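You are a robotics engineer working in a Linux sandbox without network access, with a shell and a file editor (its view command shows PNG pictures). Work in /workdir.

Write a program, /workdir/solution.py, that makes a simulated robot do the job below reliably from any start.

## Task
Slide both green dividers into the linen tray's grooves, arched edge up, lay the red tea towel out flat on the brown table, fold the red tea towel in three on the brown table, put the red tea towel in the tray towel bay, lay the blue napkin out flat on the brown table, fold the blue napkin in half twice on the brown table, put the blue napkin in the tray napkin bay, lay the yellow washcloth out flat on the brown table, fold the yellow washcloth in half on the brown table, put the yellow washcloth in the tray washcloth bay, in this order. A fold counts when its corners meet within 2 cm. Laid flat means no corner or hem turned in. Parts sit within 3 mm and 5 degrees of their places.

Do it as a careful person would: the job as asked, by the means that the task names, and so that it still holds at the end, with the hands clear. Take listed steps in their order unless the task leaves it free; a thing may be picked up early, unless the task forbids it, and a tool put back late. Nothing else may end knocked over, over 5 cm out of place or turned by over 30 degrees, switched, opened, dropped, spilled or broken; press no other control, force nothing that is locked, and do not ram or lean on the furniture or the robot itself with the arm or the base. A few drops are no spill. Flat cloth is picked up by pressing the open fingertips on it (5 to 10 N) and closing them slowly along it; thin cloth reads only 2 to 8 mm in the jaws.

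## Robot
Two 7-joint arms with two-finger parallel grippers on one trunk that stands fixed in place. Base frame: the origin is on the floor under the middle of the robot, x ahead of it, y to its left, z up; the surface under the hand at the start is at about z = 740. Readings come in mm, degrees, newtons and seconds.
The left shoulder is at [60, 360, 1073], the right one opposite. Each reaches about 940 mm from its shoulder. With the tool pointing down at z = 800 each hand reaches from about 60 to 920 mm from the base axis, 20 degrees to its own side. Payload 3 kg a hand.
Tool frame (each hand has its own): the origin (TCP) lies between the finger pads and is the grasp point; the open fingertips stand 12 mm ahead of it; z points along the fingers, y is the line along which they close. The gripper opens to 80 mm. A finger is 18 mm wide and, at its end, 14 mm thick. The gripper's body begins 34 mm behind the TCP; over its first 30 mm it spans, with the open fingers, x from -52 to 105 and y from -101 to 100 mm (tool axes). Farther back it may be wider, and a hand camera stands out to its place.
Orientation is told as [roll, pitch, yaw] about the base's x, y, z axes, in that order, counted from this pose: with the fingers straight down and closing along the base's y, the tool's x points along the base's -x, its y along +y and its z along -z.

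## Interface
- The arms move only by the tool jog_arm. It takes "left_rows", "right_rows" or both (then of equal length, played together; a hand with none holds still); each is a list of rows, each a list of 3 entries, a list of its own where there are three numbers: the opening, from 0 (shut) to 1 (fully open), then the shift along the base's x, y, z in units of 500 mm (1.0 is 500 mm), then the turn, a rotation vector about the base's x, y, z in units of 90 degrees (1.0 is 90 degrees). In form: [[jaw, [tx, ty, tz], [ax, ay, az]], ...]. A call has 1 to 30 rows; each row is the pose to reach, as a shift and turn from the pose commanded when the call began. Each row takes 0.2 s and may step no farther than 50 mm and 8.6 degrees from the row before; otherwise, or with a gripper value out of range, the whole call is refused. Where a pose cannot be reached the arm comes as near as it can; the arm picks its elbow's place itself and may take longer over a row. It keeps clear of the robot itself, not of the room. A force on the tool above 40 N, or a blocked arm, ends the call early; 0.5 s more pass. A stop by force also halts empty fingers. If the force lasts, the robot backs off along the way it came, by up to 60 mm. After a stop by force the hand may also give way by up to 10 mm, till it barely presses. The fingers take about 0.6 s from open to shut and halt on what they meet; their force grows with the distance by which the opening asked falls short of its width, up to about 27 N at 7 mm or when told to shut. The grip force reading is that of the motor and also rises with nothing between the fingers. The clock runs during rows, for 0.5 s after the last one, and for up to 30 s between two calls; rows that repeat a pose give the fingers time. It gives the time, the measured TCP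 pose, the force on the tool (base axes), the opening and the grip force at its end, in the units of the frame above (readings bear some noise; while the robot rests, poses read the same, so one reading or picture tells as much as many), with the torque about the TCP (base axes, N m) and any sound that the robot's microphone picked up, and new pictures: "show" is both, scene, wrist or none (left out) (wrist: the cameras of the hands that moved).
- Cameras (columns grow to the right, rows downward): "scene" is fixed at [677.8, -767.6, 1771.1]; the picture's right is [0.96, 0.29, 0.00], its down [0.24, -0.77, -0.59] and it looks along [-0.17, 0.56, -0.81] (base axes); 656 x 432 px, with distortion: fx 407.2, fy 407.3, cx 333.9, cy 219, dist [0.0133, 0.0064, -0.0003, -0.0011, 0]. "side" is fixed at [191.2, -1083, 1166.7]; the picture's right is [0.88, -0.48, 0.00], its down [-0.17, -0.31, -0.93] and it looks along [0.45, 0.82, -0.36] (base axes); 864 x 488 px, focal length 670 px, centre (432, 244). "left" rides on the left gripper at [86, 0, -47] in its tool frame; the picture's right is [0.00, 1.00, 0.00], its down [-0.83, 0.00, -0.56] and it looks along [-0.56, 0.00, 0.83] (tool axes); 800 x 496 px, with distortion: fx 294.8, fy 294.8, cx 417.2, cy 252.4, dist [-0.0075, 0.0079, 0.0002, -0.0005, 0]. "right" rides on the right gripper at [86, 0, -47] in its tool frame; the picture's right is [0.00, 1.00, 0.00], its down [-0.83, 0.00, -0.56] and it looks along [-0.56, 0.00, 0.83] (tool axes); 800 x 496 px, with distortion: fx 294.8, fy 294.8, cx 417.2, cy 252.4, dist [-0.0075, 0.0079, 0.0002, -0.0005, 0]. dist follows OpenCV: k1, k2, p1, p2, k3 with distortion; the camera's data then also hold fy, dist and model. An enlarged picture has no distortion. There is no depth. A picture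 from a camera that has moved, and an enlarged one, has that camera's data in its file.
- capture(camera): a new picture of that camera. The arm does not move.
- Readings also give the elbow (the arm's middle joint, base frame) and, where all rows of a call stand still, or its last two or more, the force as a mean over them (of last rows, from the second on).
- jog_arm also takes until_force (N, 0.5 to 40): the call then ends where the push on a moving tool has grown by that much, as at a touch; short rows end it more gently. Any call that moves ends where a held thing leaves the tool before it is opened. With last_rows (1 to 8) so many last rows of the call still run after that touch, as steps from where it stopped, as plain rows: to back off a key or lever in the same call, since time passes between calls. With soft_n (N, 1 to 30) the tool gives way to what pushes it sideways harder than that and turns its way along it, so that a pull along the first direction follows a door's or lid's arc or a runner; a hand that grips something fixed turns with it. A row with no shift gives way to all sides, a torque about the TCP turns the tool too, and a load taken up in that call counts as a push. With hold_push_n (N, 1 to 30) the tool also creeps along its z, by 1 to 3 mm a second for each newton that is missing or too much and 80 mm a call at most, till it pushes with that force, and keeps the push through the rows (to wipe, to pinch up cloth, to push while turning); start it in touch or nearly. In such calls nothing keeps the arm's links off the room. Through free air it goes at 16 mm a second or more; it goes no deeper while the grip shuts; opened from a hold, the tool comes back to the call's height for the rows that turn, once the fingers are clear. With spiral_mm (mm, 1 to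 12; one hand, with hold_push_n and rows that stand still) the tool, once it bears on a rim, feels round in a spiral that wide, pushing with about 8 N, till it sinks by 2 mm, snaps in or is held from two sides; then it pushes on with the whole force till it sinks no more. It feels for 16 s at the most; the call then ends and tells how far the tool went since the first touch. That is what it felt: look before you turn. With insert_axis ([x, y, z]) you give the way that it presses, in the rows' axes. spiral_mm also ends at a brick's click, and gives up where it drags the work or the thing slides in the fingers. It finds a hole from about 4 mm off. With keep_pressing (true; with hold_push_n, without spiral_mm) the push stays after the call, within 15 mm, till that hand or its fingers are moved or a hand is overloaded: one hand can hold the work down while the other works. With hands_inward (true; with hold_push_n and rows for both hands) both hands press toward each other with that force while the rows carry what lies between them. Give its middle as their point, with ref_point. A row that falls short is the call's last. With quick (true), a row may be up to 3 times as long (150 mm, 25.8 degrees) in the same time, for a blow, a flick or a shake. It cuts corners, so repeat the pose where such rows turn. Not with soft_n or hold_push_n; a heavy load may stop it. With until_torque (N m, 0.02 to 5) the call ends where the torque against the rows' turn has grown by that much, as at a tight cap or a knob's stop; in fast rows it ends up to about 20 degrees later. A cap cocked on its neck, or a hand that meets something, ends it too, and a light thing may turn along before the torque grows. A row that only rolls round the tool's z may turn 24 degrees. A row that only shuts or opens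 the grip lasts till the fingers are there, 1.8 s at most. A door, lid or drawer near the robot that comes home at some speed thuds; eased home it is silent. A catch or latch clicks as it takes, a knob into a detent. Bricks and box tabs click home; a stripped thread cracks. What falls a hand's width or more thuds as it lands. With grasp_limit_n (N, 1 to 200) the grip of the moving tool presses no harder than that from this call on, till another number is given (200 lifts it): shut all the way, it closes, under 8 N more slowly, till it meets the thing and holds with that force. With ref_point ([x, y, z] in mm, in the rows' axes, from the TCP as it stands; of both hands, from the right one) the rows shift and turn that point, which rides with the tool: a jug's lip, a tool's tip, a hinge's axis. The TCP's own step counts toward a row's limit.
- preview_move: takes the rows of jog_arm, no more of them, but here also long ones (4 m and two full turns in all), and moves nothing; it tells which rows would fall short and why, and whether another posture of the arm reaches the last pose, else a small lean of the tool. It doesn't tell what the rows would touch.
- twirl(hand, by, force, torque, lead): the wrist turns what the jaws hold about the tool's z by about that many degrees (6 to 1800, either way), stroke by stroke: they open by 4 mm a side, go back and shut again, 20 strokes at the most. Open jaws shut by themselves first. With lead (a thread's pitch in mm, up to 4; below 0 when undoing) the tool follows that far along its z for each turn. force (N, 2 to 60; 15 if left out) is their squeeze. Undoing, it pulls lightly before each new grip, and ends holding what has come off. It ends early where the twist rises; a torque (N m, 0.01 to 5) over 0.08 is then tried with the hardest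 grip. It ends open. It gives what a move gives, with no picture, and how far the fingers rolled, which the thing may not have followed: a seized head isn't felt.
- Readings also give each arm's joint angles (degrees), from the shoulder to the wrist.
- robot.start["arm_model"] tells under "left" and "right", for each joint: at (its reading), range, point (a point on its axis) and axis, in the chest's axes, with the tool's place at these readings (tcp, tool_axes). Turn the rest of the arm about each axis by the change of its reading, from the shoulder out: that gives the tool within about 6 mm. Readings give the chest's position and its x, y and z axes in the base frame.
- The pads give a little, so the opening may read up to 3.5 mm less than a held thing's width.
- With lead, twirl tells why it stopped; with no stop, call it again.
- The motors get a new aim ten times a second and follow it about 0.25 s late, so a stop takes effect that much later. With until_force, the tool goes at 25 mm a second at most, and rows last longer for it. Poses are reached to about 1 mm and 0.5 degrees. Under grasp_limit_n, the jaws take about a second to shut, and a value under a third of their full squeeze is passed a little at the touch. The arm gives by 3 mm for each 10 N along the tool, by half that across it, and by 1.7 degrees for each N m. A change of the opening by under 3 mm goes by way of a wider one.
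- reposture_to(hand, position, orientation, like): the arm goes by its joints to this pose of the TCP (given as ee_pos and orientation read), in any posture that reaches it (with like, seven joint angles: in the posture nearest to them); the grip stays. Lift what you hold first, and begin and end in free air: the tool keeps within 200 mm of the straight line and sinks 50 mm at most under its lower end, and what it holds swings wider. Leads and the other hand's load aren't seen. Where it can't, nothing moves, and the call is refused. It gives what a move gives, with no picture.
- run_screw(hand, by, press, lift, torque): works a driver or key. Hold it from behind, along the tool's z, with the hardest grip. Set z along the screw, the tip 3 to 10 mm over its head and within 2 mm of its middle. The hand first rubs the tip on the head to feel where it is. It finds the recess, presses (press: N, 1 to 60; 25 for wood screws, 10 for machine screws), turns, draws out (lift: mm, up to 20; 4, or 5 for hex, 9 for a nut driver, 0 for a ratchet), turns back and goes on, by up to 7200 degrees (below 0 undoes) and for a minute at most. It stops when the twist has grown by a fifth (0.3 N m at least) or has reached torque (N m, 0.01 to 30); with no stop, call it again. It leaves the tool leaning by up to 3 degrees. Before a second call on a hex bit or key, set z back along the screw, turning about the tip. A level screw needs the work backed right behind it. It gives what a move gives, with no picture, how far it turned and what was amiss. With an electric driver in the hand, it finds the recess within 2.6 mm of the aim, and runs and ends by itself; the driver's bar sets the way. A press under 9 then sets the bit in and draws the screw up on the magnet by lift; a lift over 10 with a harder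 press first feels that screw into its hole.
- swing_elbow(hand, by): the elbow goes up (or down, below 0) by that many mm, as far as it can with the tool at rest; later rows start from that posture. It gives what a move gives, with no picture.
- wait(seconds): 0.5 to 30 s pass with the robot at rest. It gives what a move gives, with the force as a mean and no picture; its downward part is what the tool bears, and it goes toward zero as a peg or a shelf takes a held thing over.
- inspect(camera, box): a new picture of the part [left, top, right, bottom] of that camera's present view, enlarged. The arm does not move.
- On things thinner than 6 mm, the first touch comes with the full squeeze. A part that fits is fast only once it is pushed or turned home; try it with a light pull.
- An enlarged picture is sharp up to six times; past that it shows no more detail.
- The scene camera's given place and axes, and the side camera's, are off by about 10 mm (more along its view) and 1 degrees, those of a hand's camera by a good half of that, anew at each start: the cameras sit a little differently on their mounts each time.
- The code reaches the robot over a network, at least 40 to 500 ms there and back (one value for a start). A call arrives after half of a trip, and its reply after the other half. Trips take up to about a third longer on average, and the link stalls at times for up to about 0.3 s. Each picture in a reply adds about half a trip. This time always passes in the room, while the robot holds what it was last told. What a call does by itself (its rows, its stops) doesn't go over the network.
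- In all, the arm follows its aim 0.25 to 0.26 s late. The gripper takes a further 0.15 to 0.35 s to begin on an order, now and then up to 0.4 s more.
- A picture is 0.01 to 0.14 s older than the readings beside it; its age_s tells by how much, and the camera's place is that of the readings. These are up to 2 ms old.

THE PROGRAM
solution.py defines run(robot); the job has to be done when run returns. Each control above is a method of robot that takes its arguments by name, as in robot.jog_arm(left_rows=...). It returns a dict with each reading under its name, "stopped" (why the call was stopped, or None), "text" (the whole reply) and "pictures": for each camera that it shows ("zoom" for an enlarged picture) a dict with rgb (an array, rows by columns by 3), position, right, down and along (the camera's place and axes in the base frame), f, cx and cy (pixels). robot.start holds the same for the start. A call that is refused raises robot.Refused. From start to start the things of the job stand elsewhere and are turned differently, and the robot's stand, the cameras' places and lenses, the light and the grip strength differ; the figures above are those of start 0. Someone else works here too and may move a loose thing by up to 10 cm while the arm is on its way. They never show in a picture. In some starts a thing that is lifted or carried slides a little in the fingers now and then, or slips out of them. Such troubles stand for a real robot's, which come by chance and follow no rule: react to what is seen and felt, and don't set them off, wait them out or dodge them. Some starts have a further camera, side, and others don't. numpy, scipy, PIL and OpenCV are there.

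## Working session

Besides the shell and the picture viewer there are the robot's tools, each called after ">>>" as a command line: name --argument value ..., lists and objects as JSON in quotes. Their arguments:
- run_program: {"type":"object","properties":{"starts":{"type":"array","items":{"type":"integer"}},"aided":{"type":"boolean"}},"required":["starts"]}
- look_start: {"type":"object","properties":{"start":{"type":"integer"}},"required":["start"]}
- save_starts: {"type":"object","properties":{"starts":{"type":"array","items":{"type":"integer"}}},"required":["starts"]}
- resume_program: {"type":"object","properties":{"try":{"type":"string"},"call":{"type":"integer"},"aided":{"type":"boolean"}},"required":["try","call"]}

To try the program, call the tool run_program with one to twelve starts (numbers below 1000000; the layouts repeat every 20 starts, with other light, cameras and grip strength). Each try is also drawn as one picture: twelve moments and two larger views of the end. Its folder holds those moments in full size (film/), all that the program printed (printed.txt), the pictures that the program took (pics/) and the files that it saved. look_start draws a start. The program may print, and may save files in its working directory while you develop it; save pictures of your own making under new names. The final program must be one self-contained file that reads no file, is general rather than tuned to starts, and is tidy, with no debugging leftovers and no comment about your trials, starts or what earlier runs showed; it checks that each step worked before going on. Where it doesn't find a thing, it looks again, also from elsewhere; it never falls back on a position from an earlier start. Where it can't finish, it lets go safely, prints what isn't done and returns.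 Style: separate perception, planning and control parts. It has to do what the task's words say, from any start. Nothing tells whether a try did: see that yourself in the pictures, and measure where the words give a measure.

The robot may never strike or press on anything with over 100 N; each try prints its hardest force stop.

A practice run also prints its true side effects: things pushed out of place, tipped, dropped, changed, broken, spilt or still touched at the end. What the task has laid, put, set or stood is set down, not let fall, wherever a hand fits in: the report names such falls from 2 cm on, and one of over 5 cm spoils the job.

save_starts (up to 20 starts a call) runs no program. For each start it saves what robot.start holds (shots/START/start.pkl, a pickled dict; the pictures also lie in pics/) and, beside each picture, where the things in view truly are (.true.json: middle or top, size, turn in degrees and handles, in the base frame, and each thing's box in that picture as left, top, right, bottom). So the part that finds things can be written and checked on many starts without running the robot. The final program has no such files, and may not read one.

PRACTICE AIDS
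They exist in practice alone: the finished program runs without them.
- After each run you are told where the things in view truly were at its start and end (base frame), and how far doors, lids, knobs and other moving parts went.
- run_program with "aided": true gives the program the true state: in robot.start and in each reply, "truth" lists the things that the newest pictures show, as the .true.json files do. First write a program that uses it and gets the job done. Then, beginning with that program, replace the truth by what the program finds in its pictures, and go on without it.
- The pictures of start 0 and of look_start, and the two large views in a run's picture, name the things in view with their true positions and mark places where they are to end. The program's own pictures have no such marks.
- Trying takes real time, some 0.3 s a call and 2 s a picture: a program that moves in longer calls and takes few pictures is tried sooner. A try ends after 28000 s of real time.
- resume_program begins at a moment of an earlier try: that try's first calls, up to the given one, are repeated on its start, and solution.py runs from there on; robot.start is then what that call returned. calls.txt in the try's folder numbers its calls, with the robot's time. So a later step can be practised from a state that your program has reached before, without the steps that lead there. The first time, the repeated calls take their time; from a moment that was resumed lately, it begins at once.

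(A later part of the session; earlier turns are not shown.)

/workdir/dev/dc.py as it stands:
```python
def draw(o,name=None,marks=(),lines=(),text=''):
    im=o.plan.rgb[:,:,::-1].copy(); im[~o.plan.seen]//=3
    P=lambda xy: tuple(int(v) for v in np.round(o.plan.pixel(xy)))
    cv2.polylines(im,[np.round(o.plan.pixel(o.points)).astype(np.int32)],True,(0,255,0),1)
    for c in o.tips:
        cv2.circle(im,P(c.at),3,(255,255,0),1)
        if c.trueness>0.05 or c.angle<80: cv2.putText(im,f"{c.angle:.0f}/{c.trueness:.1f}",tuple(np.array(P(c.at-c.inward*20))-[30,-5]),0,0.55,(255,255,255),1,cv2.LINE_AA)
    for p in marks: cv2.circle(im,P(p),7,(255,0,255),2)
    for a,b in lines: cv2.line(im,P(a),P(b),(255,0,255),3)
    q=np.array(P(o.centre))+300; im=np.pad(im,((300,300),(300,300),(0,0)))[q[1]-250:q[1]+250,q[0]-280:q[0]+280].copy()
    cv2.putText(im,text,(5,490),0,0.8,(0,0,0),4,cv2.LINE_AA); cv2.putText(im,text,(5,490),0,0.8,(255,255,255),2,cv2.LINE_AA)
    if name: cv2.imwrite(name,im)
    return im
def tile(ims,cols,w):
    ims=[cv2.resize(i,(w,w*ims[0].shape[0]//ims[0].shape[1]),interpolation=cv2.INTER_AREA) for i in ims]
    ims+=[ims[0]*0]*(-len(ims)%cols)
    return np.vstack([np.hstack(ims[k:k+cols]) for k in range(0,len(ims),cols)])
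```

```bash
cd /workdir; cat src/k_linen.py src/z_job.py
```

```text
# ======================================================================================
# Control: one cloth from heap to bay
# ======================================================================================

class Linen:
    """Spreads, folds and stows the cloths, judging each move by a new look."""

    def __init__(self, arms, scene):
        self.arms, self.scene, self.z = arms, scene, scene.table_z
        self.hands = ClothHands(arms, scene)
        self.waiting = list(CLOTHS)
        for cloth in CLOTHS:
            outline = self.hands.outline_in(scene.first_views["left"], cloth, SURVEY_AT["left"])
            self.hands.places[cloth] = outline.centre if outline else SURVEY_AT["left"][:2]

    def make_room(self, cloth):
        """Moves the cloths that wait their turn to free spots along the wall."""
        scene, places = self.scene, self.hands.places
        for other in self.waiting:
            for _ in range(3):
                free = [spot for spot in (vec(scene.near_x + run, scene.wall_y - 135) for run in (430, 160))
                        if all(size(spot - places[one]) > 200 for one in self.waiting if one is not other)]
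                if other is cloth or not free or places[other][1] > scene.wall_y - 185:
                    break
                grip = plan_grip("left", heap_pinch(self.hands.look(other), vec(1, 0)), self.z)
                if grip:
                    self.hands.shift(other, {"left": grip}, free[0])

    def flatten(self, cloth):
        laid, tried = None, []
        for _ in range(30):
            self.make_room(cloth)
            outline = self.hands.look(cloth)
            if is_flat(outline, cloth):
                return outline
            laid = self.open_out(cloth, outline, laid, tried)
        raise Unfinished(f"the {cloth.name} would not lie flat")

    def open_out(self, cloth, outline, laid, tried):
        """Makes the best move that the arms can manage; tells how it left the cloth."""
        hands = self.hands
        for move in opening_moves(outline, cloth, laid, tried, 8 * (hands.misses % 3)):
            if max(pinch.at[1] for pinch in move.pinches) > self.scene.wall_y - 125:
                continue
            if move.kind == "trail":
                grips = plan_single(move.pinches[0], self.z)
                if not (grips and hands.hover(grips)):
                    continue
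                spots = hands.trail(cloth, grips)
            else:
                slack = 70 if move.kind == "slant" else 0 if coverage(outline, cloth) > 0.85 and min(move.beliefs) > 0.3 else 35
                grips = next((grips for grips in plan_pairs(move.pinches, self.z)
                              if hands.can_spread(cloth, grips, slack)), None)
                if not grips:
                    continue
                spots = hands.spread(cloth, grips, slack)
            tried.append((move.kind, np.mean([pinch.at for pinch in move.pinches], axis=0), outline.area))
            if not spots:
                return laid if hands.misses else None
            beliefs = [next(belief for pinch, belief in zip(move.pinches, move.beliefs) if pinch is grip.pinch)
                       for grip in grips.values()]
            return Laid(move.kind, np.array([spots[hand] for hand in grips]), beliefs)
        raise Unfinished(f"the {cloth.name} lies out of reach")

    def fold_grips(self, cloth, pinches, fold, path):
        """The hands' grips for a fold, standing ready over them; or None."""
        hands = self.hands
        for grips in plan_pairs(pinches, self.z):
            lift, lay = hands.drape_stages(cloth, grips, fold, path)
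            if all(size(pose.axes[:2, 2]) < 0.3 for pose in lay[-1].values()) and hands.hover(grips):
                return grips
        return None

    def fold(self, cloth, outline, fold, nip=LINE_NIP):
        frame = Frame(outline, fold.way)
        extent, overhang = frame.sides[1::2].mean(), nip.opening / 2
        path = drape_path((1 - fold.share) * extent - overhang, fold.share * extent - overhang, overhang)
        grips = self.fold_grips(cloth, line_pinches(frame, fold.share), fold, path)
        return (bool(grips) and self.hands.pinch(cloth, grips, nip, fold.layers // 2)
                and self.hands.drape(cloth, grips, fold, path))

    def fold_by_end(self, cloth, outline, fold, nip=STACK_NIP):
        frame = Frame(outline, fold.way)
        extent, overhang = frame.sides[1::2].mean(), BITE + nip.deeper
        path = drape_path(extent - overhang, extent / 2 - overhang, overhang - 6)
        grips = self.fold_grips(cloth, end_pinches(outline, *frame.tips[1:3]), fold, path)
        return (bool(grips) and self.hands.pinch(cloth, grips, nip, fold.layers // 2)
                and self.hands.drape(cloth, grips, fold, path))

    def stow(self, cloth, outline, handle, nip=STACK_NIP):
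        frame = Frame(outline, handle)
        if frame.sides[2] > 200:
            grips = next(iter(plan_pairs(end_pinches(outline, *frame.tips[1:3]), self.z)), {"": None})
        else:
            grips = {"right": plan_grip("right", middle_pinch(outline, *frame.tips[1:3]), self.z, vec(-1, -1))}
        return (all(grips.values()) and self.hands.hover(grips) and self.hands.pinch(cloth, grips, nip, cloth.folds[-1].layers)
                and self.hands.lay_in(cloth, grips, frame.sides[1::2].mean(), nip))


def is_flat(outline, cloth):
    frame = Frame(outline)
    error = frame.sides - (cloth.width, cloth.length) * 2
    return frame.cut.max() < 10.5 and frame.bulge < 12 and error.min() > -14 - 2 * (cloth is TOWEL) and error.max() < 13

def run(robot):
    arms = Arms(robot)
    scene = Scene(arms)
    scene.survey()
    arms.go("left", HOME["left"])
    DividerFitter(arms, scene).fit_both()
```

```bash
cd /workdir; cat src/d_cloth.py src/g_arms.py src/h_scene.py
```

```text
# ======================================================================================
# Perception: cloths
# ======================================================================================

Tip = namedtuple("Tip", "at index arms inward angle trueness")


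def cloth_tones(plan, area):
    """For each colour, where a map shows it for sure and where it may, judged against the table."""
    rgb = cv2.GaussianBlur(plan.rgb.astype(np.float32), (0, 0), 0.8)
    tone = np.log(rgb + 4)
    sample = tone[area][::7]
    warm, sandy = sample[:, 0] - sample[:, 1], sample[:, 1] - sample[:, 2]
    brown = ((warm > 0.08) & (warm < 0.5) & (sandy > 0.08) & (sandy < 0.55)
             & (abs(warm - sandy) < 0.2) & (sample[:, 1] < 5.1))
    tone -= np.median(sample[brown] if brown.sum() > 200 else sample, axis=0)
    u, v, light = tone[..., 0] - tone[..., 1], tone[..., 1] - tone[..., 2], tone.mean(-1)
    glaring = (rgb[..., 1] > 232) & (rgb.max(-1) > 246)
    sure = {"red": (u - v > 0.42) & (u > 0.25) & (light > -0.7),
            "blue": (u + v < -1.1) & (v < -0.45) & (light > -1),
            "yellow": (v - u > 0.55) & (u > -0.42) & (light > -0.3)
            | glaring & (rgb[..., 0] > 246) & (rgb[..., 2] < 200)}
    likely = {"red": (u - v > 0.24) & (light > -0.55) | glaring
              | (light > 0.5) & (v - u < 0.15) & (u + v > -0.75),
              "blue": (u + v < -0.8) & (v < -0.35) | glaring & (rgb[..., 2] > rgb[..., 0]),
              "yellow": (v - u > 0.3) & (u > -0.45) & (light > -0.1)
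              | (v - u > 0.6) & (u > -0.3) & (light > -0.9)
              | (glaring | (light > 0.6) & (u < -0.08)) & (rgb[..., 2] <= rgb[..., 0])}
    return {colour: morph(mask & area, cv2.MORPH_OPEN, 2) for colour, mask in sure.items()}, likely


def cloth_mask(plan, colour, area, wood=False):
    """The region of a map that the cloth of this colour covers, or None; pale wood can look yellow."""
    area = area & plan.seen
    if area.sum() < 5000:
        return None
    sure, likely = cloth_tones(plan, area)
    sure["yellow"] &= np.logical_not(wood)
    if not sure[colour].any():
        return None
    distance = {name: ndimage.distance_transform_edt(~mask) for name, mask in sure.items() if mask.any()}
    nearest = distance[colour] < np.min(list(distance.values()), axis=0) + 3
    mask = likely[colour] & area & nearest & (distance[colour] < (42 if colour == "red" else 120))
    mask = morph(ndimage.binary_fill_holes(morph(mask, cv2.MORPH_CLOSE, 2)), cv2.MORPH_OPEN, 1)
    labels, count = ndimage.label(mask)
    mask = labels == 1 + np.argmax(np.bincount(labels[sure[colour]], minlength=count + 2)[1:])
    return mask if mask.sum() > 3000 else None


def fit_line(points):
    """A point on the best line, its direction from first to last, and the scatter about it."""
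    middle = points.mean(0)
    _, spread, ways = np.linalg.svd(points - middle, full_matrices=False)
    return middle, ways[0] * np.sign(ways[0] @ (points[-1] - points[0])), spread[1] / math.sqrt(len(points))


def bell(value, width):
    return math.exp(-0.5 * (value / width) ** 2)


class Outline:
    """A cloth's border on the table, counter-clockwise with a point every millimetre."""

    def __init__(self, plan, mask):
        self.plan, self.mask = plan, mask
        self.area, self.centre = float(mask.sum()), plan.xy[mask].mean(0)
        self.cut_off = (mask & ~ndimage.binary_erosion(plan.seen, iterations=3)).sum() > 20
        loop = ndimage.gaussian_filter1d(plan.place(max(contours(mask), key=len)), 1.5, axis=0, mode="wrap")
        loop = loop if cross2(loop, np.roll(loop, -1, 0)).sum() > 0 else loop[::-1]
        loop = np.vstack([loop, loop[:1]])
        run = np.r_[0, np.cumsum(np.linalg.norm(np.diff(loop, axis=0), axis=1))]
        self.points = np.column_stack([np.interp(np.arange(run[-1]), run, values) for values in loop.T])
        before = self.points - np.roll(self.points, 16, 0)
        after = np.roll(self.points, -16, 0) - self.points
        bend = np.degrees(np.arctan2(cross2(before, after), (before * after).sum(1)))
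        peaks = (bend > 30) & (bend >= ndimage.maximum_filter1d(bend, 31, mode="wrap"))
        self.tips = [self.tip(index) for index in np.flatnonzero(peaks)]

    def arc(self, first, last):
        """The border's points from one index on to another."""
        count = len(self.points)
        return self.points[(first + np.arange((last - first) % count + 1)) % count]

    def tip(self, index):
        """A bend of the border, with how much it looks like one of the cloth's own corners."""
        (a, back, rough_a), (b, on, rough_b) = (fit_line(self.arc(index - 36, index - 5)[::-1]),
                                                fit_line(self.arc(index + 5, index + 36)))
        angle, at = math.degrees(math.acos(np.clip(back @ on, -1, 1))), self.points[index]
        meet = a + back * cross2(b - a, on) / cross2(back, on) if 12 < angle < 168 else at
        blunt = np.linalg.norm(self.arc(index - 8, index + 8) - meet, axis=1).min()
        trueness = (bell(angle - 89, 12) * bell(max(blunt - 2, 0), 2.5)
                    * bell(max(rough_a, rough_b, 0.45) - 0.45, 0.8))
        inward = unit(back + on) if angle < 120 else unit(left_of(on - back))
        return Tip(meet if blunt < 4 else at, index, (back, on), inward, angle, trueness)

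    def covers(self, xy):
        """True for those places that lie on the cloth."""
        column, row = np.moveaxis(np.clip(np.round(self.plan.pixel(xy)).astype(int), 0, len(self.mask) - 1), -1, 0)
        return self.mask[row, column]

    def box(self):
        """The corners of the smallest rectangle round the cloth."""
        return cv2.boxPoints(cv2.minAreaRect(self.points.astype(np.float32))).astype(float)

    def corners(self):
        """The border's outermost points toward the four corners of its box, counter-clockwise."""
        box = self.box()
        ways = [unit(box[k] - box[k - 1]) + unit(box[k] - box[(k + 1) % 4]) for k in range(4)]
        return sorted((self.tip(int(np.argmax(self.points @ way))) for way in ways), key=lambda tip: tip.index)


class Frame:
    """The four-sided figure that an outline's straight sides make, and how far the outline strays."""

    def __init__(self, outline, way=(1, 0)):
        tips = outline.corners()
        first = max(range(4), key=lambda k: (tips[k - 1].at + tips[k].at) @ way)
        self.tips = [tips[(first + k) % 4] for k in (-2, -1, 0, 1)]
        arcs = [outline.arc(self.tips[k - 1].index, self.tips[k].index) for k in range(4)]
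        lines = [fit_line(arc[len(arc) // 8:len(arc) - len(arc) // 8]) for arc in arcs]
        self.corners = np.array([a + u * cross2(b - a, v) / max(cross2(u, v), 0.1)
                                 for (a, u, _), (b, v, _) in zip(lines, lines[1:] + lines[:1])])
        self.sides = np.linalg.norm(self.corners - np.roll(self.corners, 1, 0), axis=1)
        self.cut = np.array([np.linalg.norm(outline.points - corner, axis=1).min() * (not outline.covers(corner))
                             for corner in self.corners])
        self.bulge = max(abs(cross2(way, arc - at)).max() for arc, (at, way, _) in zip(arcs, lines))

# ======================================================================================
# Control: the arms
# ======================================================================================

Step = namedtuple("Step", "at axes opening", defaults=(None, None, None))
FLYING_Z = NOMINAL_TABLE + 140


def between(a, b, share):
    change = Rotation.from_matrix(b.axes @ a.axes.T).as_rotvec()
    return Pose(a.at + share * (b.at - a.at),
                Rotation.from_rotvec(share * change).as_matrix() @ a.axes)


def raised(pose, by):
    return Pose(pose.at + by * UP, pose.axes)


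class Arms:
    """Moves the hands through poses in the base frame and takes their pictures."""

    def __init__(self, robot):
        self.robot, self.reading = robot, robot.start
        self.aim = {hand: self.pose(hand) for hand in HANDS}
        self.opening = {hand: FULL_OPENING for hand in HANDS}
        self.mount = {hand: np.zeros(6) for hand in HANDS}

    def pose(self, hand):
        roll, pitch, yaw = self.reading[hand + "_orientation"]
        return Pose(vec(*self.reading[hand + "_ee_pos"]), tool(yaw, pitch, roll))

    def width(self, hand):
        return self.reading[hand + "_gripper_width"]

    def force(self, hand):
        return vec(*self.reading[hand + "_contact_force"])

    @staticmethod
    def blend(hand, start, goal, share):
        """The pose part of the way, turning through the wrist's range and not past its stop."""
        spin = twist(hand, goal) - twist(hand, start)
        spin += easy_yaw(hand, goal.at) - easy_yaw(hand, start.at)
        pose = between(start, Pose(goal.at, turn(UP, -spin) @ goal.axes), share)
        return within_reach(hand, Pose(pose.at, turn(UP, share * spin) @ pose.axes))

    def rows(self, paths, step):
        """For each hand, a pose and an opening per row; the hands pass their steps together."""
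        rows = {hand: [(self.aim[hand], self.opening[hand])] for hand in paths}
        for steps in zip(*paths.values()):
            legs, count = {}, 1
            for hand, (at, axes, opening) in zip(paths, (Step(*s) for s in steps)):
                start, before = rows[hand][-1]
                goal = Pose(start.at if at is None else at, start.axes if axes is None else axes)
                way = [self.blend(hand, start, goal, share) for share in np.linspace(0, 1, 21)]
                for a, b in zip(way, way[1:]):
                    count = max(count, math.ceil(20 * size(b.at - a.at) / step),
                                math.ceil(20 * angle_of(b.axes @ a.axes.T) / 8.3))
                legs[hand] = (start, goal, before if opening is None else opening)
            for hand, (start, goal, opening) in legs.items():
                for k in range(1, count + 1):
                    pose, last = self.blend(hand, start, goal, k / count), rows[hand][-1][0]
                    parts = math.ceil(size(pose.at - last.at) / 49.5)
                    rows[hand].append((pose if parts < 2 else between(last, pose, 1 / parts), opening))
        return {hand: hand_rows[1:] for hand, hand_rows in rows.items()}

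    def orders(self, rows):
        """The rows as the robot takes them: shifts and turns from the present aim."""
        return {hand + "_rows": [
            [opening / FULL_OPENING, ((pose.at - self.aim[hand].at) / 500).tolist(),
             (Rotation.from_matrix(pose.axes @ self.aim[hand].axes.T).as_rotvec(True) / 90).tolist()]
            for pose, opening in hand_rows] for hand, hand_rows in rows.items()}

    def can_move(self, paths):
        """Asks the robot whether it would get through these steps."""
        rows = {hand: r[::-math.ceil(len(r) / 30)][::-1] for hand, r in self.rows(paths, 48).items()}
        try:
            return "fall short" not in self.robot.preview_move(**self.orders(rows))["text"]
        except self.robot.Refused:
            return True

    def move(self, paths, step=48, hold=0, **options):
        """Runs each hand's list of steps; False if the robot ended the move early."""
        rows = {hand: r + r[-1:] * hold for hand, r in self.rows(paths, step).items()}
        for first in range(0, max(map(len, rows.values())), 30):
            part = {hand: r[first:first + 30] for hand, r in rows.items()}
            orders = self.orders(part)
            for hand in rows:
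                self.aim[hand], self.opening[hand] = part[hand][-1]
            self.reading = self.robot.jog_arm(**orders, **options)
            yielding = "hold_push_n" in options or "soft_n" in options
            astray = any(size(self.pose(hand).at - self.aim[hand].at) > 9 for hand in rows)
            failed = bool(self.reading["stopped"]) or astray and not yielding
            if failed:
                break
        for hand in rows:
            # Rows count from the commanded pose, which the robot does not tell: estimate it.
            self.aim[hand] = between(self.aim[hand], self.pose(hand), 1 if failed or yielding else 0.6)
        return not failed

    def fly(self, hand, pose):
        """Takes a hand through free air by its joints, so that its elbow stays up and off the wall."""
        pose, start = within_reach(hand, pose), self.robot.start
        if size(self.aim[hand].at - pose.at) < 8 and angle_of(self.aim[hand].axes @ pose.axes.T) < 3:
            return True
        if self.aim[hand].at[2] < FLYING_Z - 20:
            self.rise([hand], FLYING_Z - self.aim[hand].at[2])
        posture = upright_posture(start["arm_model"][hand], vec(*start["chest position"]), hand, pose)
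        angles = Rotation.from_matrix(pose.axes @ tool().T).as_euler("xyz", degrees=True)
        try:
            self.reading = self.robot.reposture_to(hand=hand, position=pose.at.tolist(),
                                                   orientation=angles.tolist(), like=posture.tolist())
        except self.robot.Refused:
            return False
        self.aim[hand] = self.pose(hand)
        return size(self.aim[hand].at - pose.at) < 10

    def go(self, hand, pose=None, opening=None, **options):
        return self.move({hand: [Step(*(pose or (None, None)), opening)]}, **options)

    def rise(self, hands, by, **options):
        return self.move({hand: [raised(self.aim[hand], by)] for hand in hands}, **options)

    def settle(self, hand, pose, within=0.8):
        """Repeats an order till the hand stands where it is wanted."""
        for _ in range(4):
            now = self.pose(hand)
            if size(now.at - pose.at) < within and angle_of(now.axes @ pose.axes.T) < 0.4 * within:
                break
            self.go(hand, pose, hold=1)

    def push_down(self, hand, force, rows, **options):
        """Lets the hand sink till it bears on something with this force."""
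        return self.go(hand, hold=rows, hold_push_n=force, insert_axis=[0, 0, -1], **options)

    def picture(self, hand, box=None):
        reply = (self.robot.inspect(camera=hand, box=box) if box
                 else self.robot.capture(camera=hand))
        return next(iter(reply["pictures"].values()))

    def view(self, hand, zoom=None):
        """The hand camera's present view; with zoom, the half width of a box about its middle."""
        box = None
        if zoom:
            camera = self.robot.start["pictures"][hand]
            x, y, half = camera["cx"], camera["cy"], zoom * camera["f"]
            bottom = min(y + 0.62 * half, y + 0.37 * camera["f"])
            box = [int(x - half), max(int(bottom - 1.24 * half), 0), int(x + half), int(bottom)]
        return View(self.picture(hand, box), self.mount[hand])

    def view_from(self, hand, pose, zoom=None):
        self.fly(hand, pose)
        self.go(hand, pose, FULL_OPENING, hold=1)
        return self.view(hand, zoom)


# ======================================================================================
# Control: looking round
# ======================================================================================

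HOME = {"left": Pose(vec(380, 430, 1080), tool()), "right": Pose(vec(380, -430, 1080), tool())}
SURVEY_AT = {"left": vec(540, 250, NOMINAL_TABLE), "right": vec(600, -400, NOMINAL_TABLE)}
SURVEY_VIEWS = ((330, -45, 30), (330, -35, 0), (330, 35, 0), (330, 45, 30), (450, 0, 25))


class Scene:
    """What has been measured of the table and the tray."""

    def __init__(self, arms):
        self.arms = arms
        self.table_z = self.near_x = self.wall_y = self.tray = self.rest_at = self.rest_y = None
        self.first_views = {}

    def survey(self):
        """Calibrates both hand cameras on their halves of the table, and measures the table."""
        pictures = {hand: [] for hand in HANDS}
        for shift in (0, -60):
            for height, yaw, pitch in SURVEY_VIEWS:
                self.arms.move({hand: [viewpoint(SURVEY_AT[hand] + (shift, 0, 0), height, sign * yaw, pitch)]
                                for hand, sign in zip(HANDS, (-1, 1))}, hold=2, show="wrist")
                for hand in HANDS:
                    pictures[hand].append(self.arms.reading["pictures"].get(hand)
                                          or self.arms.picture(hand))
            results = {hand: calibrate(pictures[hand], SURVEY_AT[hand]) for hand in HANDS}
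            if all(mount is not None for mount, _ in results.values()):
                break
        else:
            raise Unfinished("the hand cameras found too little to calibrate on")
        for hand in HANDS:
            self.arms.mount[hand] = results[hand][0]
            self.first_views[hand] = View(pictures[hand][-1], results[hand][0])
        view = self.first_views["left"]
        self.table_z = table_height(results["left"][1])
        self.near_x = table_edge(view, self.table_z, 0, (180, 420), (-100, 500))
        self.wall_y = table_edge(view, self.table_z, 1, (500, 780), (self.near_x + 20, self.near_x + 400))
        self.find_tray(self.first_views["right"])

    def find_tray(self, view=None):
        """Searches the right half of the table for the tray, from several places if need be."""
        rim_z = self.table_z + TRAY_RIM
        for shift in ((0, 0), (0, -120), (-100, 0), (0, 140)):
            if view is None:
                pose = overhead("right", SURVEY_AT["right"] + (*shift, 0), 450, 0, 25)
                view = self.arms.view_from("right", pose)
            tray = fit_tray(view, rim_z, search_tray(view, rim_z))
            if tray and self.tray:
                self.tray = Tray(tray.middle, tray.angle + 180 * (tray.along @ self.tray.along < 0))
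            elif tray:
                self.tray = orient_tray(view, self.table_z + TRAY_FLOOR, tray)
            if tray:
                return
            view = None
        raise Unfinished("the tray was not found")

    def view_tray(self, spot_of, height, zoom):
        """A view from above a spot of the tray, on which the tray's pose is measured anew."""
        rim_z = self.table_z + TRAY_RIM
        for _ in range(3):
            facing = 180 + (self.tray.angle + 90) % 180 - 90
            pose = overhead("right", lifted(spot_of(self.tray), rim_z), height, facing)
            view = self.arms.view_from("right", pose, zoom)
            tray = fit_tray(view, rim_z, self.tray)
            if tray:
                self.tray = tray
                return view
            self.find_tray()
        raise Unfinished("the tray could not be measured")
```

```bash
cd /workdir; cat dev/x7.py dev/dbg2.py dev/debug.py dev/keys.py dev/build.sh
```

```text
def wide(arms,hands,tag):
    for h in hands:
        p=SPY[0].r.inspect(camera=h,box=[167,168,667,478])['pictures']['zoom']
        cv2.imwrite(f'f{SPY[0].n:03d}_{tag}_{h[0]}.jpg',cv2.resize(p['rgb'][:,:,::-1],(600,372),interpolation=cv2.INTER_AREA))
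def close_look(arms,o,tag):
    lo,hi=o.points[:,1].min(),o.points[:,1].max()
    P={'left':viewpoint(vec(o.centre[0],hi-15,742),150,-90,-12),'right':viewpoint(vec(o.centre[0],lo+15,742),150,90,-12)}
    if P['left'].at[1]>480: P['left']=viewpoint(vec(o.centre[0],hi-15,742),170,-90,5)
    for h in HANDS:
        if arms.fly(h,P[h]):
            arms.go(h,P[h],80,hold=1); p=arms.picture(h,[237,140,597,340])
            cv2.imwrite(f'c{SPY[0].n:03d}_{tag}_{h[0]}.jpg',cv2.resize(p['rgb'][:,:,::-1],(720,400),interpolation=cv2.INTER_AREA))
H46,H60=Nip(16,50,.5,0,9),Nip(30,64,.5,0,9)
T,N,W=CLOTHS
PLAN={0:[(T,'A46'),(N,'M3 46'),(W,'E46')],1:[(T,'A60'),(N,'M8 60'),(W,'E60')],2:[(T,'E46'),(N,'MS 46'),(W,'E46')],3:[(T,'E60'),(N,'R 60'),(W,'E60')],4:[(T,'A46'),(N,'R 46'),(W,'E46')],
      5:[(N,'MS 60'),(W,'E46'),(T,'E46')],6:[(N,'M3 60'),(W,'E60'),(T,'A60')],7:[(N,'M8 46'),(W,'E60'),(T,'E60')],8:[(N,'R 46'),(T,'E46'),(W,'E46')],
      9:[(W,'E46'),(N,'MS 46'),(T,'A46')],10:[(W,'E46'),(N,'M3 46'),(T,'E46')],11:[(W,'E60'),(T,'A60'),(N,'R 60')]}
def EXP(robot,key):
    arms,scene=quick_scene(robot); L=Linen(arms,scene); H=L.hands
    plan=PLAN[key]; L.waiting=[c for c,_ in plan]
    ClothHands.LAST_STROKE=(14,28)[key//2%2]
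    def mark(what,hands):
        who=sys._getframe(1).f_code.co_name
        if who in('lay_in','drape'):
            if what=='hang': far_snap(np.mean([arms.pose(h).at for h in hands],0)-(0,0,70),who,170)
            wide(arms,list(hands),who[:3]+what)
            log('NOTE',what,[arms.width(h) for h in hands])
    H.mark=mark
    lk=ClothHands.look
    def look(s,c):
        if arms.reading['t']>760 and LAST['flatting']: raise Unfinished('time')
        o=lk(s,c); LAST['cov']=coverage(o,c); return o
    ClothHands.look=look
    global is_flat
    fl=is_flat
    def is_flat(o,c):
        if fl(o,c): return True
        f=Frame(o); LAST['near']+=coverage(o,c)>0.88
        return LAST['near']>2 and abs(f.sides-(c.width,c.length)*2).max()<25 and f.cut.max()<20 and f.bulge<16
    def fold_m(o,fold,kind):
        frame=Frame(o,fold.way); e=frame.sides[1::2].mean(); w=60; path=drape_path(e/2-w/2,e/2-w/2,w/2)
        grips=L.fold_grips(N,line_pinches(frame,.5),fold,path)
        if not grips: return log('NOTE noreach')
        if kind=='MS':
            g=grips['right'].pose
            arms.move({'right':[Step(*raised(g,50),74),Step(*raised(g,10))]},step=36,hold=1); arms.push_down('right',2.5,8); arms.rise(['right'],2.5,hold=1)
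            ok=H.pinch(N,{'left':grips['left']},Nip(w/2,w,.5,0,8),2); wide(arms,['right'],'Mhalf')
            arms.move({'right':[Step(opening=v) for v in (60,48,36,24,14,6,0,0)]})
        else: ok=H.pinch(N,grips,Nip(w/2,w,.5,0,int(kind[1:])),2)
        ws=[arms.width(h) for h in HANDS]; log('NOTE',kind,ws); wide(arms,HANDS,kind)
        if ok and min(ws)>2.6: return H.drape(N,grips,fold,path)
        H.let_go(grips,(0,0),50); return False
    def after(cloth,tag,close=True):
        LAST['tag']=tag; o=H.look(cloth); log('NOTE',LAST['text'])
        if close: close_look(arms,o,tag)
        return o
    for cloth,steps in plan:
        try:
            LAST.update(near=0,flatting=True)
            o=L.flatten(cloth); log('NOTE FLAT'); LAST['flatting']=False; handle=cloth.handle
            for _ in range(3):
                ok=L.fold(cloth,o,cloth.folds[0]); o=after(cloth,'F1',ok)
                if ok: break
            if cloth is N:
                kind=steps.split()[0]; ok=False
                if kind!='R':
                    ok=fold_m(o,N.folds[1],kind); o=after(cloth,kind,ok)
                for _ in range(2):
                    if ok: break
                    ok=L.fold_by_end(N,o,N.folds[1]); o=after(cloth,'R',ok); handle=(1,0)
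            elif steps[0]=='E': handle=(0,1)
            for _ in range(2):
                if L.stow(cloth,o,handle,H46 if '46' in steps else H60): break
                o=after(cloth,'again',False)
            bay=scene.tray.bay(CLOTHS.index(cloth))
            v=arms.view_from('right',overhead('right',lifted(bay,750),330,180),0.72); truth(cloth,'bay')
            pickle.dump((v.__dict__,scene.tray.middle,scene.tray.angle),open(f'bay_{cloth.colour}.pkl','wb'))
            cv2.imwrite(f'b{SPY[0].n:03d}{cloth.colour[0]}{steps[-3:].strip()}.jpg',Plan(v,bay,190,755,.7).rgb[:,:,::-1])
        except Unfinished as e:
            log('Unfinished:',e); break
        L.waiting.remove(cloth)
        if arms.reading['t']>660: break
# ---- cloth dev hooks
def snap(arms,hands,tag):
    for h in hands:
        p=SPY[0].r.inspect(camera=h,box=[267,230,567,416])['pictures']['zoom']
        cv2.imwrite(f'f{SPY[0].n:03d}_{tag}_{h[0]}.jpg',cv2.resize(p['rgb'][:,:,::-1],(400,248),interpolation=cv2.INTER_AREA))
def far_snap(at,tag,half=230):
    "zoom of the fixed cameras round a place; refreshes the truth"
    for cam in ('scene','side'):
        c=SPY[0].start['pictures'].get(cam)
        if not c: continue
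        d=at-vec(*c['position']); z=d@c['along']; u=c['cx']+c['f']*(d@c['right'])/z; v=c['cy']+c['f']*(d@c['down'])/z; r=c['f']*half/z
        H,W=c['rgb'].shape[:2]; u=np.clip(u,r*1.2,W-r*1.2); v=np.clip(v,r,H-r)
        p=SPY[0].inspect(camera=cam,box=[int(u-r*1.2),int(v-r),int(u+r*1.2),int(v+r)])['pictures']['zoom']
        cv2.imwrite(f's{SPY[0].n:03d}_{tag}_{cam}.jpg',cv2.resize(p['rgb'][:,:,::-1],(480,400),interpolation=cv2.INTER_AREA))
LAST={}
def _looked(o,s,cloth):
    f=Frame(o); sides=[round(x) for x in f.sides]
    log('   LOOK',cloth.colour,'area %.3f'%(o.area/cloth.length/cloth.width),'sides',sides,'cut',f.cut.round(),'bulge',round(f.bulge),'at',o.centre)
    LAST.update(o=o,name=f'o{SPY[0].n:03d}{cloth.colour[0]}.jpg',text=' '.join(map(str,sides))+' c%d '%f.cut.max()+LAST.pop('tag',''))
    draw(o,LAST['name'],text=LAST['text'])
    if SAVE: pickle.dump((cv2.imencode('.png',o.plan.rgb)[1],o.plan.origin,np.packbits(o.plan.seen),cloth.colour,s.scene.near_x,s.scene.wall_y),open(f'p{SPY[0].n:03d}.pkl','wb'))
SAVE=True
wrap(ClothHands,'look',_looked)
_hold=ClothHands.holding
def _holding(s,cloth,hands):
    LAST['w']=[s.arms.width(h) for h in hands]; return _hold(s,cloth,hands)
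ClothHands.holding=_holding
def _pinched(r,s,cloth,grips,*a,**k):
    who=sys._getframe(2).f_code.co_name; P=[g.pinch for g in grips.values()]
    log('   PINCH',who,r,LAST.pop('w',None))
    if 'o' in LAST: draw(LAST['o'],LAST['name'],marks=[p.at for p in P],lines=[(p.at,p.at-30*p.inward) for p in P],text=LAST['text']+' '+who[:6]+('' if r else ' X'))
wrap(ClothHands,'pinch',_pinched)
def quick_scene(robot):
    arms=Arms(robot); scene=Scene(arms); scene.survey()
    arms.go("left", HOME["left"]); DividerFitter(arms, scene).fit_both()
    log('scene',scene.table_z,scene.near_x,scene.wall_y,scene.rest_y)
    return arms,scene
def truth(cloth,tag=''):
    t=SPY[0].T.get(cloth.name); log('   TRUTH',tag,cloth.colour,{k:v for k,v in (t or {}).items() if k not in('name','box')})
# ---- dev harness
import pickle, sys, traceback, os
np.set_printoptions(precision=1,suppress=True,linewidth=200)
_LOG=[]
def log(*a):
    if not _LOG: _LOG.append(open('log.txt','w'))
    print(*a,file=_LOG[0],flush=True)
class Spy:
    def __init__(s,r): s.r=r; s.start=r.start; s.Refused=r.Refused; s.n=0; s.T={}
    def __getattr__(s,name):
        def f(**kw):
            try: r=getattr(s.r,name)(**kw); s.n+=1
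            except s.Refused as e: log('   REFUSED',name,str(e)[:200]); raise
            for t in r.get('truth') or []: s.T[t['name']]=t
            who=[]; fr=sys._getframe(1)
            while fr and len(who)<2:
                c=fr.f_code.co_name
                if c not in ('move','go','rise','view','picture','view_from','f','<listcomp>','<dictcomp>') and not c.startswith('_'): who.append(c)
                fr=fr.f_back
            if 'left_ee_pos' in r:
                hs=[h for h in HANDS if h+'_rows' in kw] or HANDS
                log(f"[{s.n}] {'<'.join(who)} t={r['t']:.1f}",*[k[:4] for k in kw if 'rows' not in k],('STOP '+r['stopped'][8:100]) if r['stopped'] else '',*[f"{h[0]}:{r[h+'_ee_pos']}{r[h+'_orientation']} F{np.array(r[h+'_contact_force'])} w{r[h+'_gripper_width']} J{[round(a) for a in r[h+'_joint angles']]} E{[round(a) for a in r[h+'_elbow']]}".replace(', ',',') for h in hs],*[(k+str(r[k]))[:150] for k in r if 'reach' in k or 'sound' in k or 'short' in k])
            else: log(f"[{s.n}] {name} {'<'.join(who)}")
            return r
        return f
def which(robot):
    return min(KEYS,key=lambda k:size(vec(*KEYS[k])-robot.start['right_ee_pos'][:2]))
def wrap(owner,name,after):
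    g=owner[name] if isinstance(owner,dict) else getattr(owner,name)
    def _w(*a,**k):
        r=g(*a,**k); after(r,*a,**k); return r
    if isinstance(owner,dict): owner[name]=_w
    else: setattr(owner,name,_w)
SPY=[]
def dump(name,x): pickle.dump(x,open(f'{name}{SPY[0].n:03d}.pkl','wb'))
def _fd(r,views,z):
    for p in r: log('    DIV',p.at,'yaw %.1f'%((heading(p.axes[:,1]))%180-90),'arch',p.axes[:,2]*57.3)
wrap(globals(),'find_dividers',_fd)
wrap(globals(),'fit_tray',lambda r,*a: log('    TRAY',r and (r.middle,round(r.angle,2))))
_run=run
def run(robot):
    s=Spy(robot); SPY.append(s)
    try: EXP(s,which(robot)) if 'EXP' in globals() else _run(s)
    except Exception: log(traceback.format_exc()); print(traceback.format_exc()[-300:])
KEYS={0: (525, -180), 1: (478, -216), 2: (470, -249), 3: (536, -213), 4: (522, -206), 5: (550, -297), 6: (629, -230), 7: (615, -296), 8: (564, -305), 9: (498, -179), 10: (511, -266), 11: (559, -203), 12: (603, -265), 13: (614, -231), 14: (658, -238), 15: (625, -206), 16: (514, -193), 17: (597, -324), 18: (495, -273), 19: (501, -213)}
#!/bin/bash
# build.sh [experiment file]: dev build with logging
cd /workdir; cat src/*.py dev/keys.py dev/debug.py dev/dc.py dev/dbg2.py $@ > solution.py; python3 -m py_compile solution.py && python3 -m pyflakes solution.py 2>/dev/null | head -20
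```

```bash
cd /workdir; for s in 0 1 3 4 5 6 7 8; do echo $s: $(ls runs/017_start$s | grep -E '^(c|f|s|b)[0-9]' | tr '\n' ' '); done; cat dev/cl.py dev/ev.py dev/sheet.py dev/pick.py
```

```text
0: b170rA46.jpg b286b46.jpg c151_F1_l.jpg c154_F1_r.jpg c234_F1_l.jpg c237_F1_r.jpg c268_R_l.jpg c271_R_r.jpg f139_drahang_l.jpg f139_drahang_r.jpg f141_dralaid_l.jpg f141_dralaid_r.jpg f161_layhang_l.jpg f161_layhang_r.jpg f163_laydown_l.jpg f163_laydown_r.jpg f223_drahang_l.jpg f223_drahang_r.jpg f224_dralaid_l.jpg f224_dralaid_r.jpg f241_M3_l.jpg f241_M3_r.jpg f256_drahang_l.jpg f256_drahang_r.jpg f258_dralaid_l.jpg f258_dralaid_r.jpg f278_layhang_r.jpg f280_laydown_r.jpg s138_drape_scene.jpg s139_drape_side.jpg s160_lay_in_scene.jpg s161_lay_in_side.jpg s222_drape_scene.jpg s223_drape_side.jpg s255_drape_scene.jpg s256_drape_side.jpg s277_lay_in_scene.jpg s278_lay_in_side.jpg
1:
3: b168rE60.jpg c150_F1_l.jpg c153_F1_r.jpg f138_drahang_l.jpg f138_drahang_r.jpg f140_dralaid_l.jpg f140_dralaid_r.jpg f160_layhang_r.jpg f162_laydown_r.jpg s137_drape_scene.jpg s138_drape_side.jpg s159_lay_in_scene.jpg s160_lay_in_side.jpg
4: b250rA46.jpg c230_F1_l.jpg c233_F1_r.jpg f218_drahang_l.jpg f218_drahang_r.jpg f220_dralaid_l.jpg f220_dralaid_r.jpg f241_layhang_l.jpg f241_layhang_r.jpg f243_laydown_l.jpg f243_laydown_r.jpg s217_drape_scene.jpg s218_drape_side.jpg s240_lay_in_scene.jpg s241_lay_in_side.jpg
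5: b251b60.jpg c195_F1_l.jpg c198_F1_r.jpg c232_R_l.jpg c235_R_r.jpg f184_drahang_l.jpg f184_drahang_r.jpg f185_dralaid_l.jpg f185_dralaid_r.jpg f205_Mhalf_r.jpg f206_MS_l.jpg f206_MS_r.jpg f220_drahang_l.jpg f220_drahang_r.jpg f222_dralaid_l.jpg f222_dralaid_r.jpg f243_layhang_r.jpg f245_laydown_r.jpg s183_drape_scene.jpg s184_drape_side.jpg s219_drape_scene.jpg s220_drape_side.jpg s242_lay_in_scene.jpg s243_lay_in_side.jpg
6: b241b60.jpg c189_F1_l.jpg c192_F1_r.jpg c222_R_l.jpg c225_R_r.jpg f178_drahang_l.jpg f178_drahang_r.jpg f179_dralaid_l.jpg f179_dralaid_r.jpg f196_M3_l.jpg f196_M3_r.jpg f210_drahang_l.jpg f210_drahang_r.jpg f212_dralaid_l.jpg f212_dralaid_r.jpg f233_layhang_r.jpg f235_laydown_r.jpg s177_drape_scene.jpg s178_drape_side.jpg s209_drape_scene.jpg s210_drape_side.jpg s232_lay_in_scene.jpg s233_lay_in_side.jpg
7: b202b46.jpg b283yE60.jpg c151_F1_l.jpg c154_F1_r.jpg c184_R_l.jpg c187_R_r.jpg c262_F1_l.jpg c265_F1_r.jpg f140_drahang_l.jpg f140_drahang_r.jpg f141_dralaid_l.jpg f141_dralaid_r.jpg f158_M8_l.jpg f158_M8_r.jpg f172_drahang_l.jpg f172_drahang_r.jpg f174_dralaid_l.jpg f174_dralaid_r.jpg f194_layhang_r.jpg f196_laydown_r.jpg f251_drahang_l.jpg f251_drahang_r.jpg f252_dralaid_l.jpg f252_dralaid_r.jpg f275_layhang_r.jpg f277_laydown_r.jpg s139_drape_scene.jpg s140_drape_side.jpg s171_drape_scene.jpg s172_drape_side.jpg s193_lay_in_scene.jpg s194_lay_in_side.jpg s250_drape_scene.jpg s251_drape_side.jpg s274_lay_in_scene.jpg s275_lay_in_side.jpg
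8: b204b46.jpg c164_F1_l.jpg c167_F1_r.jpg c186_R_l.jpg c189_R_r.jpg f153_drahang_l.jpg f153_drahang_r.jpg f154_dralaid_l.jpg f154_dralaid_r.jpg f174_drahang_l.jpg f174_drahang_r.jpg f176_dralaid_l.jpg f176_dralaid_r.jpg f196_layhang_r.jpg f198_laydown_r.jpg s152_drape_scene.jpg s153_drape_side.jpg s173_drape_scene.jpg s174_drape_side.jpg s195_lay_in_scene.jpg s196_lay_in_side.jpg
import sys,re,glob
# cl.py run colour tag : overhead + close looks after a fold
r,col,tag=sys.argv[1:4]
for s in sys.argv[4:] or range(12):
    d=f'/workdir/runs/{r}_start{s}'; n=0; c=None
    for l in open(d+'/log.txt'):
        m=re.match(r'\[(\d+)\]',l)
        if m: n=int(m[1])
        m=re.match(r'   LOOK (\w)',l)
        if m: c=m[1]; o=f'{d}/o{n:03d}{c}.jpg'
        m=re.match(r'NOTE \d+ \d+ \d+ \d+ c\d+ (\S+)',l)
        if m and c in col and m[1] in tag.split(','):
            fs=[f for f in sorted(glob.glob(f'{d}/c*_{m[1]}_*.jpg')) if 0<int(f.split('/')[-1][1:4])-n<10]
            if fs: print(*([] if 'x' in col else [o]),*(fs*2)[:2])
import sys,re
r=sys.argv[1]
for s in sys.argv[2:]:
    out=[];t=0; txt=open(f'/workdir/runs/{r}_start{s}/log.txt').read()
    for l in txt[txt.find('\nscene'):].split('\n'):
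        l=l.strip()
        if l.startswith('LOOK'):
            m=re.match(r'LOOK (\w)\w+ area (\S+)',l); out.append(f'{m[1]}{float(m[2])*100:.0f}')
        elif l.startswith('PINCH'):
            w=l.split(); out.append({'turn_over':'F','fold':'F','fold_by_end':'R','spread':'S','trail':'T','shift':'sh','peel':'P'}.get(w[1],w[1])+('X'+''.join(w[3:]) if w[2]=='False' else ''))
        elif 'out of reach' in l: out.append('REACH'+l.split()[0])
        elif 'REFUSED' in l: out.append('ref')
        elif 'STOP' in l and 'changed by' not in l: out.append('!'+l.split()[0]+('force' if 'limit' in l else '' if 'left the' in l else 'block' if 'blocked' in l else '?'))
        elif l.startswith('NOTE') and not re.match(r'NOTE [st] ',l): out.append('{'+l[5:]+'}')
        elif 'Unfinished:' in l or 'Error' in l: out.append('<'+l[-40:].replace('Unfinished: ','')+'>')
        m=re.search(r' t=([\d.]+)',l)
        if m: t=m[1]
    print(s+':',' '.join(out),'t='+t)
import sys,glob,cv2,numpy as np,os
# sheet.py out cols width patterns...
out,cols,w=sys.argv[1],int(sys.argv[2]),int(sys.argv[3]); fs=[f for p in sys.argv[4:] for f in sorted(glob.glob(p))]
ims=[]
for f in fs:
    im=cv2.imread(f); im=cv2.resize(im,(w,int(im.shape[0]*w/im.shape[1])),interpolation=cv2.INTER_AREA)
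    lab=os.path.basename(os.path.dirname(f)).split('start')[-1]+' '+os.path.basename(f)[:-4]
    cv2.putText(im,lab,(3,14),0,0.45,(0,0,0),3); cv2.putText(im,lab,(3,14),0,0.45,(255,255,255),1); ims.append(im)
H=max(i.shape[0] for i in ims); ims=[np.pad(i,((0,H-i.shape[0]),(0,0),(0,0))) for i in ims]
while len(ims)%cols: ims.append(ims[0]*0)
cv2.imwrite(out,np.vstack([np.hstack(ims[i:i+cols]) for i in range(0,len(ims),cols)])); print(len(fs))
# pick.py run colour mincov maxcov [starts]: look pictures in order
import sys,re,glob
r,col,lo,hi=sys.argv[1],sys.argv[2],float(sys.argv[3]),float(sys.argv[4])
for s in sys.argv[5:] or range(12):
    n=0
    for l in open(f'/workdir/runs/{r}_start{s}/log.txt'):
        m=re.match(r'\[(\d+)\]',l)
        if m: n=int(m[1])
        m=re.match(r'   LOOK (\w)\w+ area (\S+)',l)
        if m and m[1] in col and lo<=float(m[2])<=hi: print(f'/workdir/runs/{r}_start{s}/o{n:03d}{m[1]}.jpg')
```

```bash
cd /workdir; python3 dev/ev.py 017 0 1 3 4 5 6 7 8 | cut -c1-900
```

```text
0: b39 sh r20 T y42 sh r42 S r60 S r101 {FLAT} F {hang [2.6, 2.6]} {laid [2.6, 2.5]} r34 {262 137 260 134 c2 F1} stow {hang [10.1, 9.3]} {down [6.8, 9.3]} b19 T b36 ref S b66 S b101 {FLAT} F {hang [2.2, 1.9]} {laid [2.2, 2.0]} b52 {148 299 148 292 c7 F1} fold_m {M3 [2.7, 2.6]} b52 {151 298 146 286 c10 M3} ![252]force R {hang [2.7, 2.5]} {laid [2.7, 2.5]} b24 {154 130 156 130 c13 R} stow {hang [2.6]} {down [2.6]} t=733.5
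1: b39 sh r20 T y41 sh r34 S r60 S r99 S r100 S r96 S r89 S r96 S r89 S r95 S r96 S r96 T r45 ![256]force S r58 ref S r64 ![288] SX[6.7,0.0] <time> t=775.5
3: b39 sh r20 T y41 sh r46 S r55 S r99 {FLAT} F {hang [1.8, 2.8]} {laid [1.8, 2.8]} r33 {267 134 258 130 c10 F1} stow {hang [11.4]} {down [11.4]} b22 T ![176] b22 T b34 T b28 S b50 S b97 S b98 S b99 S <time> t=769.6
4: b39 sh r20 T y41 sh r40 S r56 S r96 S r23 ![149]force TXNone r24 T r28 S r63 ref S r98 S r100 {FLAT} F {hang [2.7, 2.4]} {laid [2.6, 2.4]} r35 {261 133 256 151 c4 F1} ![237] stow {hang [3.9, 7.4]} {down [3.9, 7.4]} t=733.9
5: r20 sh b39 T y41 sh b51 S b55 ref S b96 S b97 S b97 {FLAT} F {hang [2.0, 2.1]} {laid [2.0, 2.1]} b52 {147 296 148 298 c4 F1} fold_m {MS [2.8, 2.3]} b48 {142 278 145 278 c4 MS} R {hang [10.2, 2.1]} {laid [10.1, 2.1]} b26 {159 157 150 131 c6 R} ![239] stow {hang [4.2]} {down [4.2]} y31 T y42 T y45 T y43 T <time> t=765.8
6: r20 sh b40 T y42 sh b34 SX[2.1,0.0] b34 TX[0.0] b34 T b32 T b41 S b63 S b99 {FLAT} F {hang [1.8, 2.2]} {laid [1.8, 2.2]} b53 {146 307 146 298 c9 F1} fold_m {M3 [2.4, 1.9]} b52 {146 301 152 291 c16 M3} R {hang [2.3, 2.9]} {laid [2.3, 2.9]} b30 {200 70 185 217 c41 R} ![229] stow {hang [4.3]} {down [4.3]} y29 T y44 T y55 S y55 S <time> t=763.7
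7: r20 sh b39 T y41 sh b36 S b78 S b101 {FLAT} F {hang [2.0, 2.0]} {laid [2.0, 2.0]} b53 {150 306 145 298 c6 F1} fold_m {M8 [2.5, 2.7]} b52 {146 300 146 288 c7 M8} R {hang [3.5, 1.9]} {laid [3.5, 1.9]} b32 {153 189 168 152 c19 R} stow {hang [3.9]} {down [3.7]} y28 T ![212] y43 T y69 S y102 {FLAT} F {hang [4.7, 5.4]} {laid [4.6, 5.4]} y55 {262 138 264 140 c5 F1} ![269] ![270] ![271] stow {hang [6.9]} {down [6.9]} t=707.2
8: r20 sh b38 T y41 sh b35 S b40 S b83 S b100 {FLAT} F {hang [1.6, 2.3]} {laid [1.6, 2.3]} b52 {147 295 146 298 c2 F1} R {hang [2.3, 1.9]} {laid [2.3, 1.9]} b29 {171 139 155 163 c14 R} stow {hang [2.7]} {down [2.7]} r17 T r48 S r56 SX[0.1,2.6] r55 S r75 S r98 S r98 S <time> t=794.0
```

```bash
cd /workdir; R=runs/017_start; python3 dev/sheet.py v/a.png 4 480 "${R}0/c23*_F1*" "${R}0/f241*" "${R}7/c15*_F1*" "${R}7/f158*" "${R}6/c1[89]*_F1*" "${R}6/f196*" "${R}5/c19*_F1*" "${R}5/f206*"
```

```text
16
```

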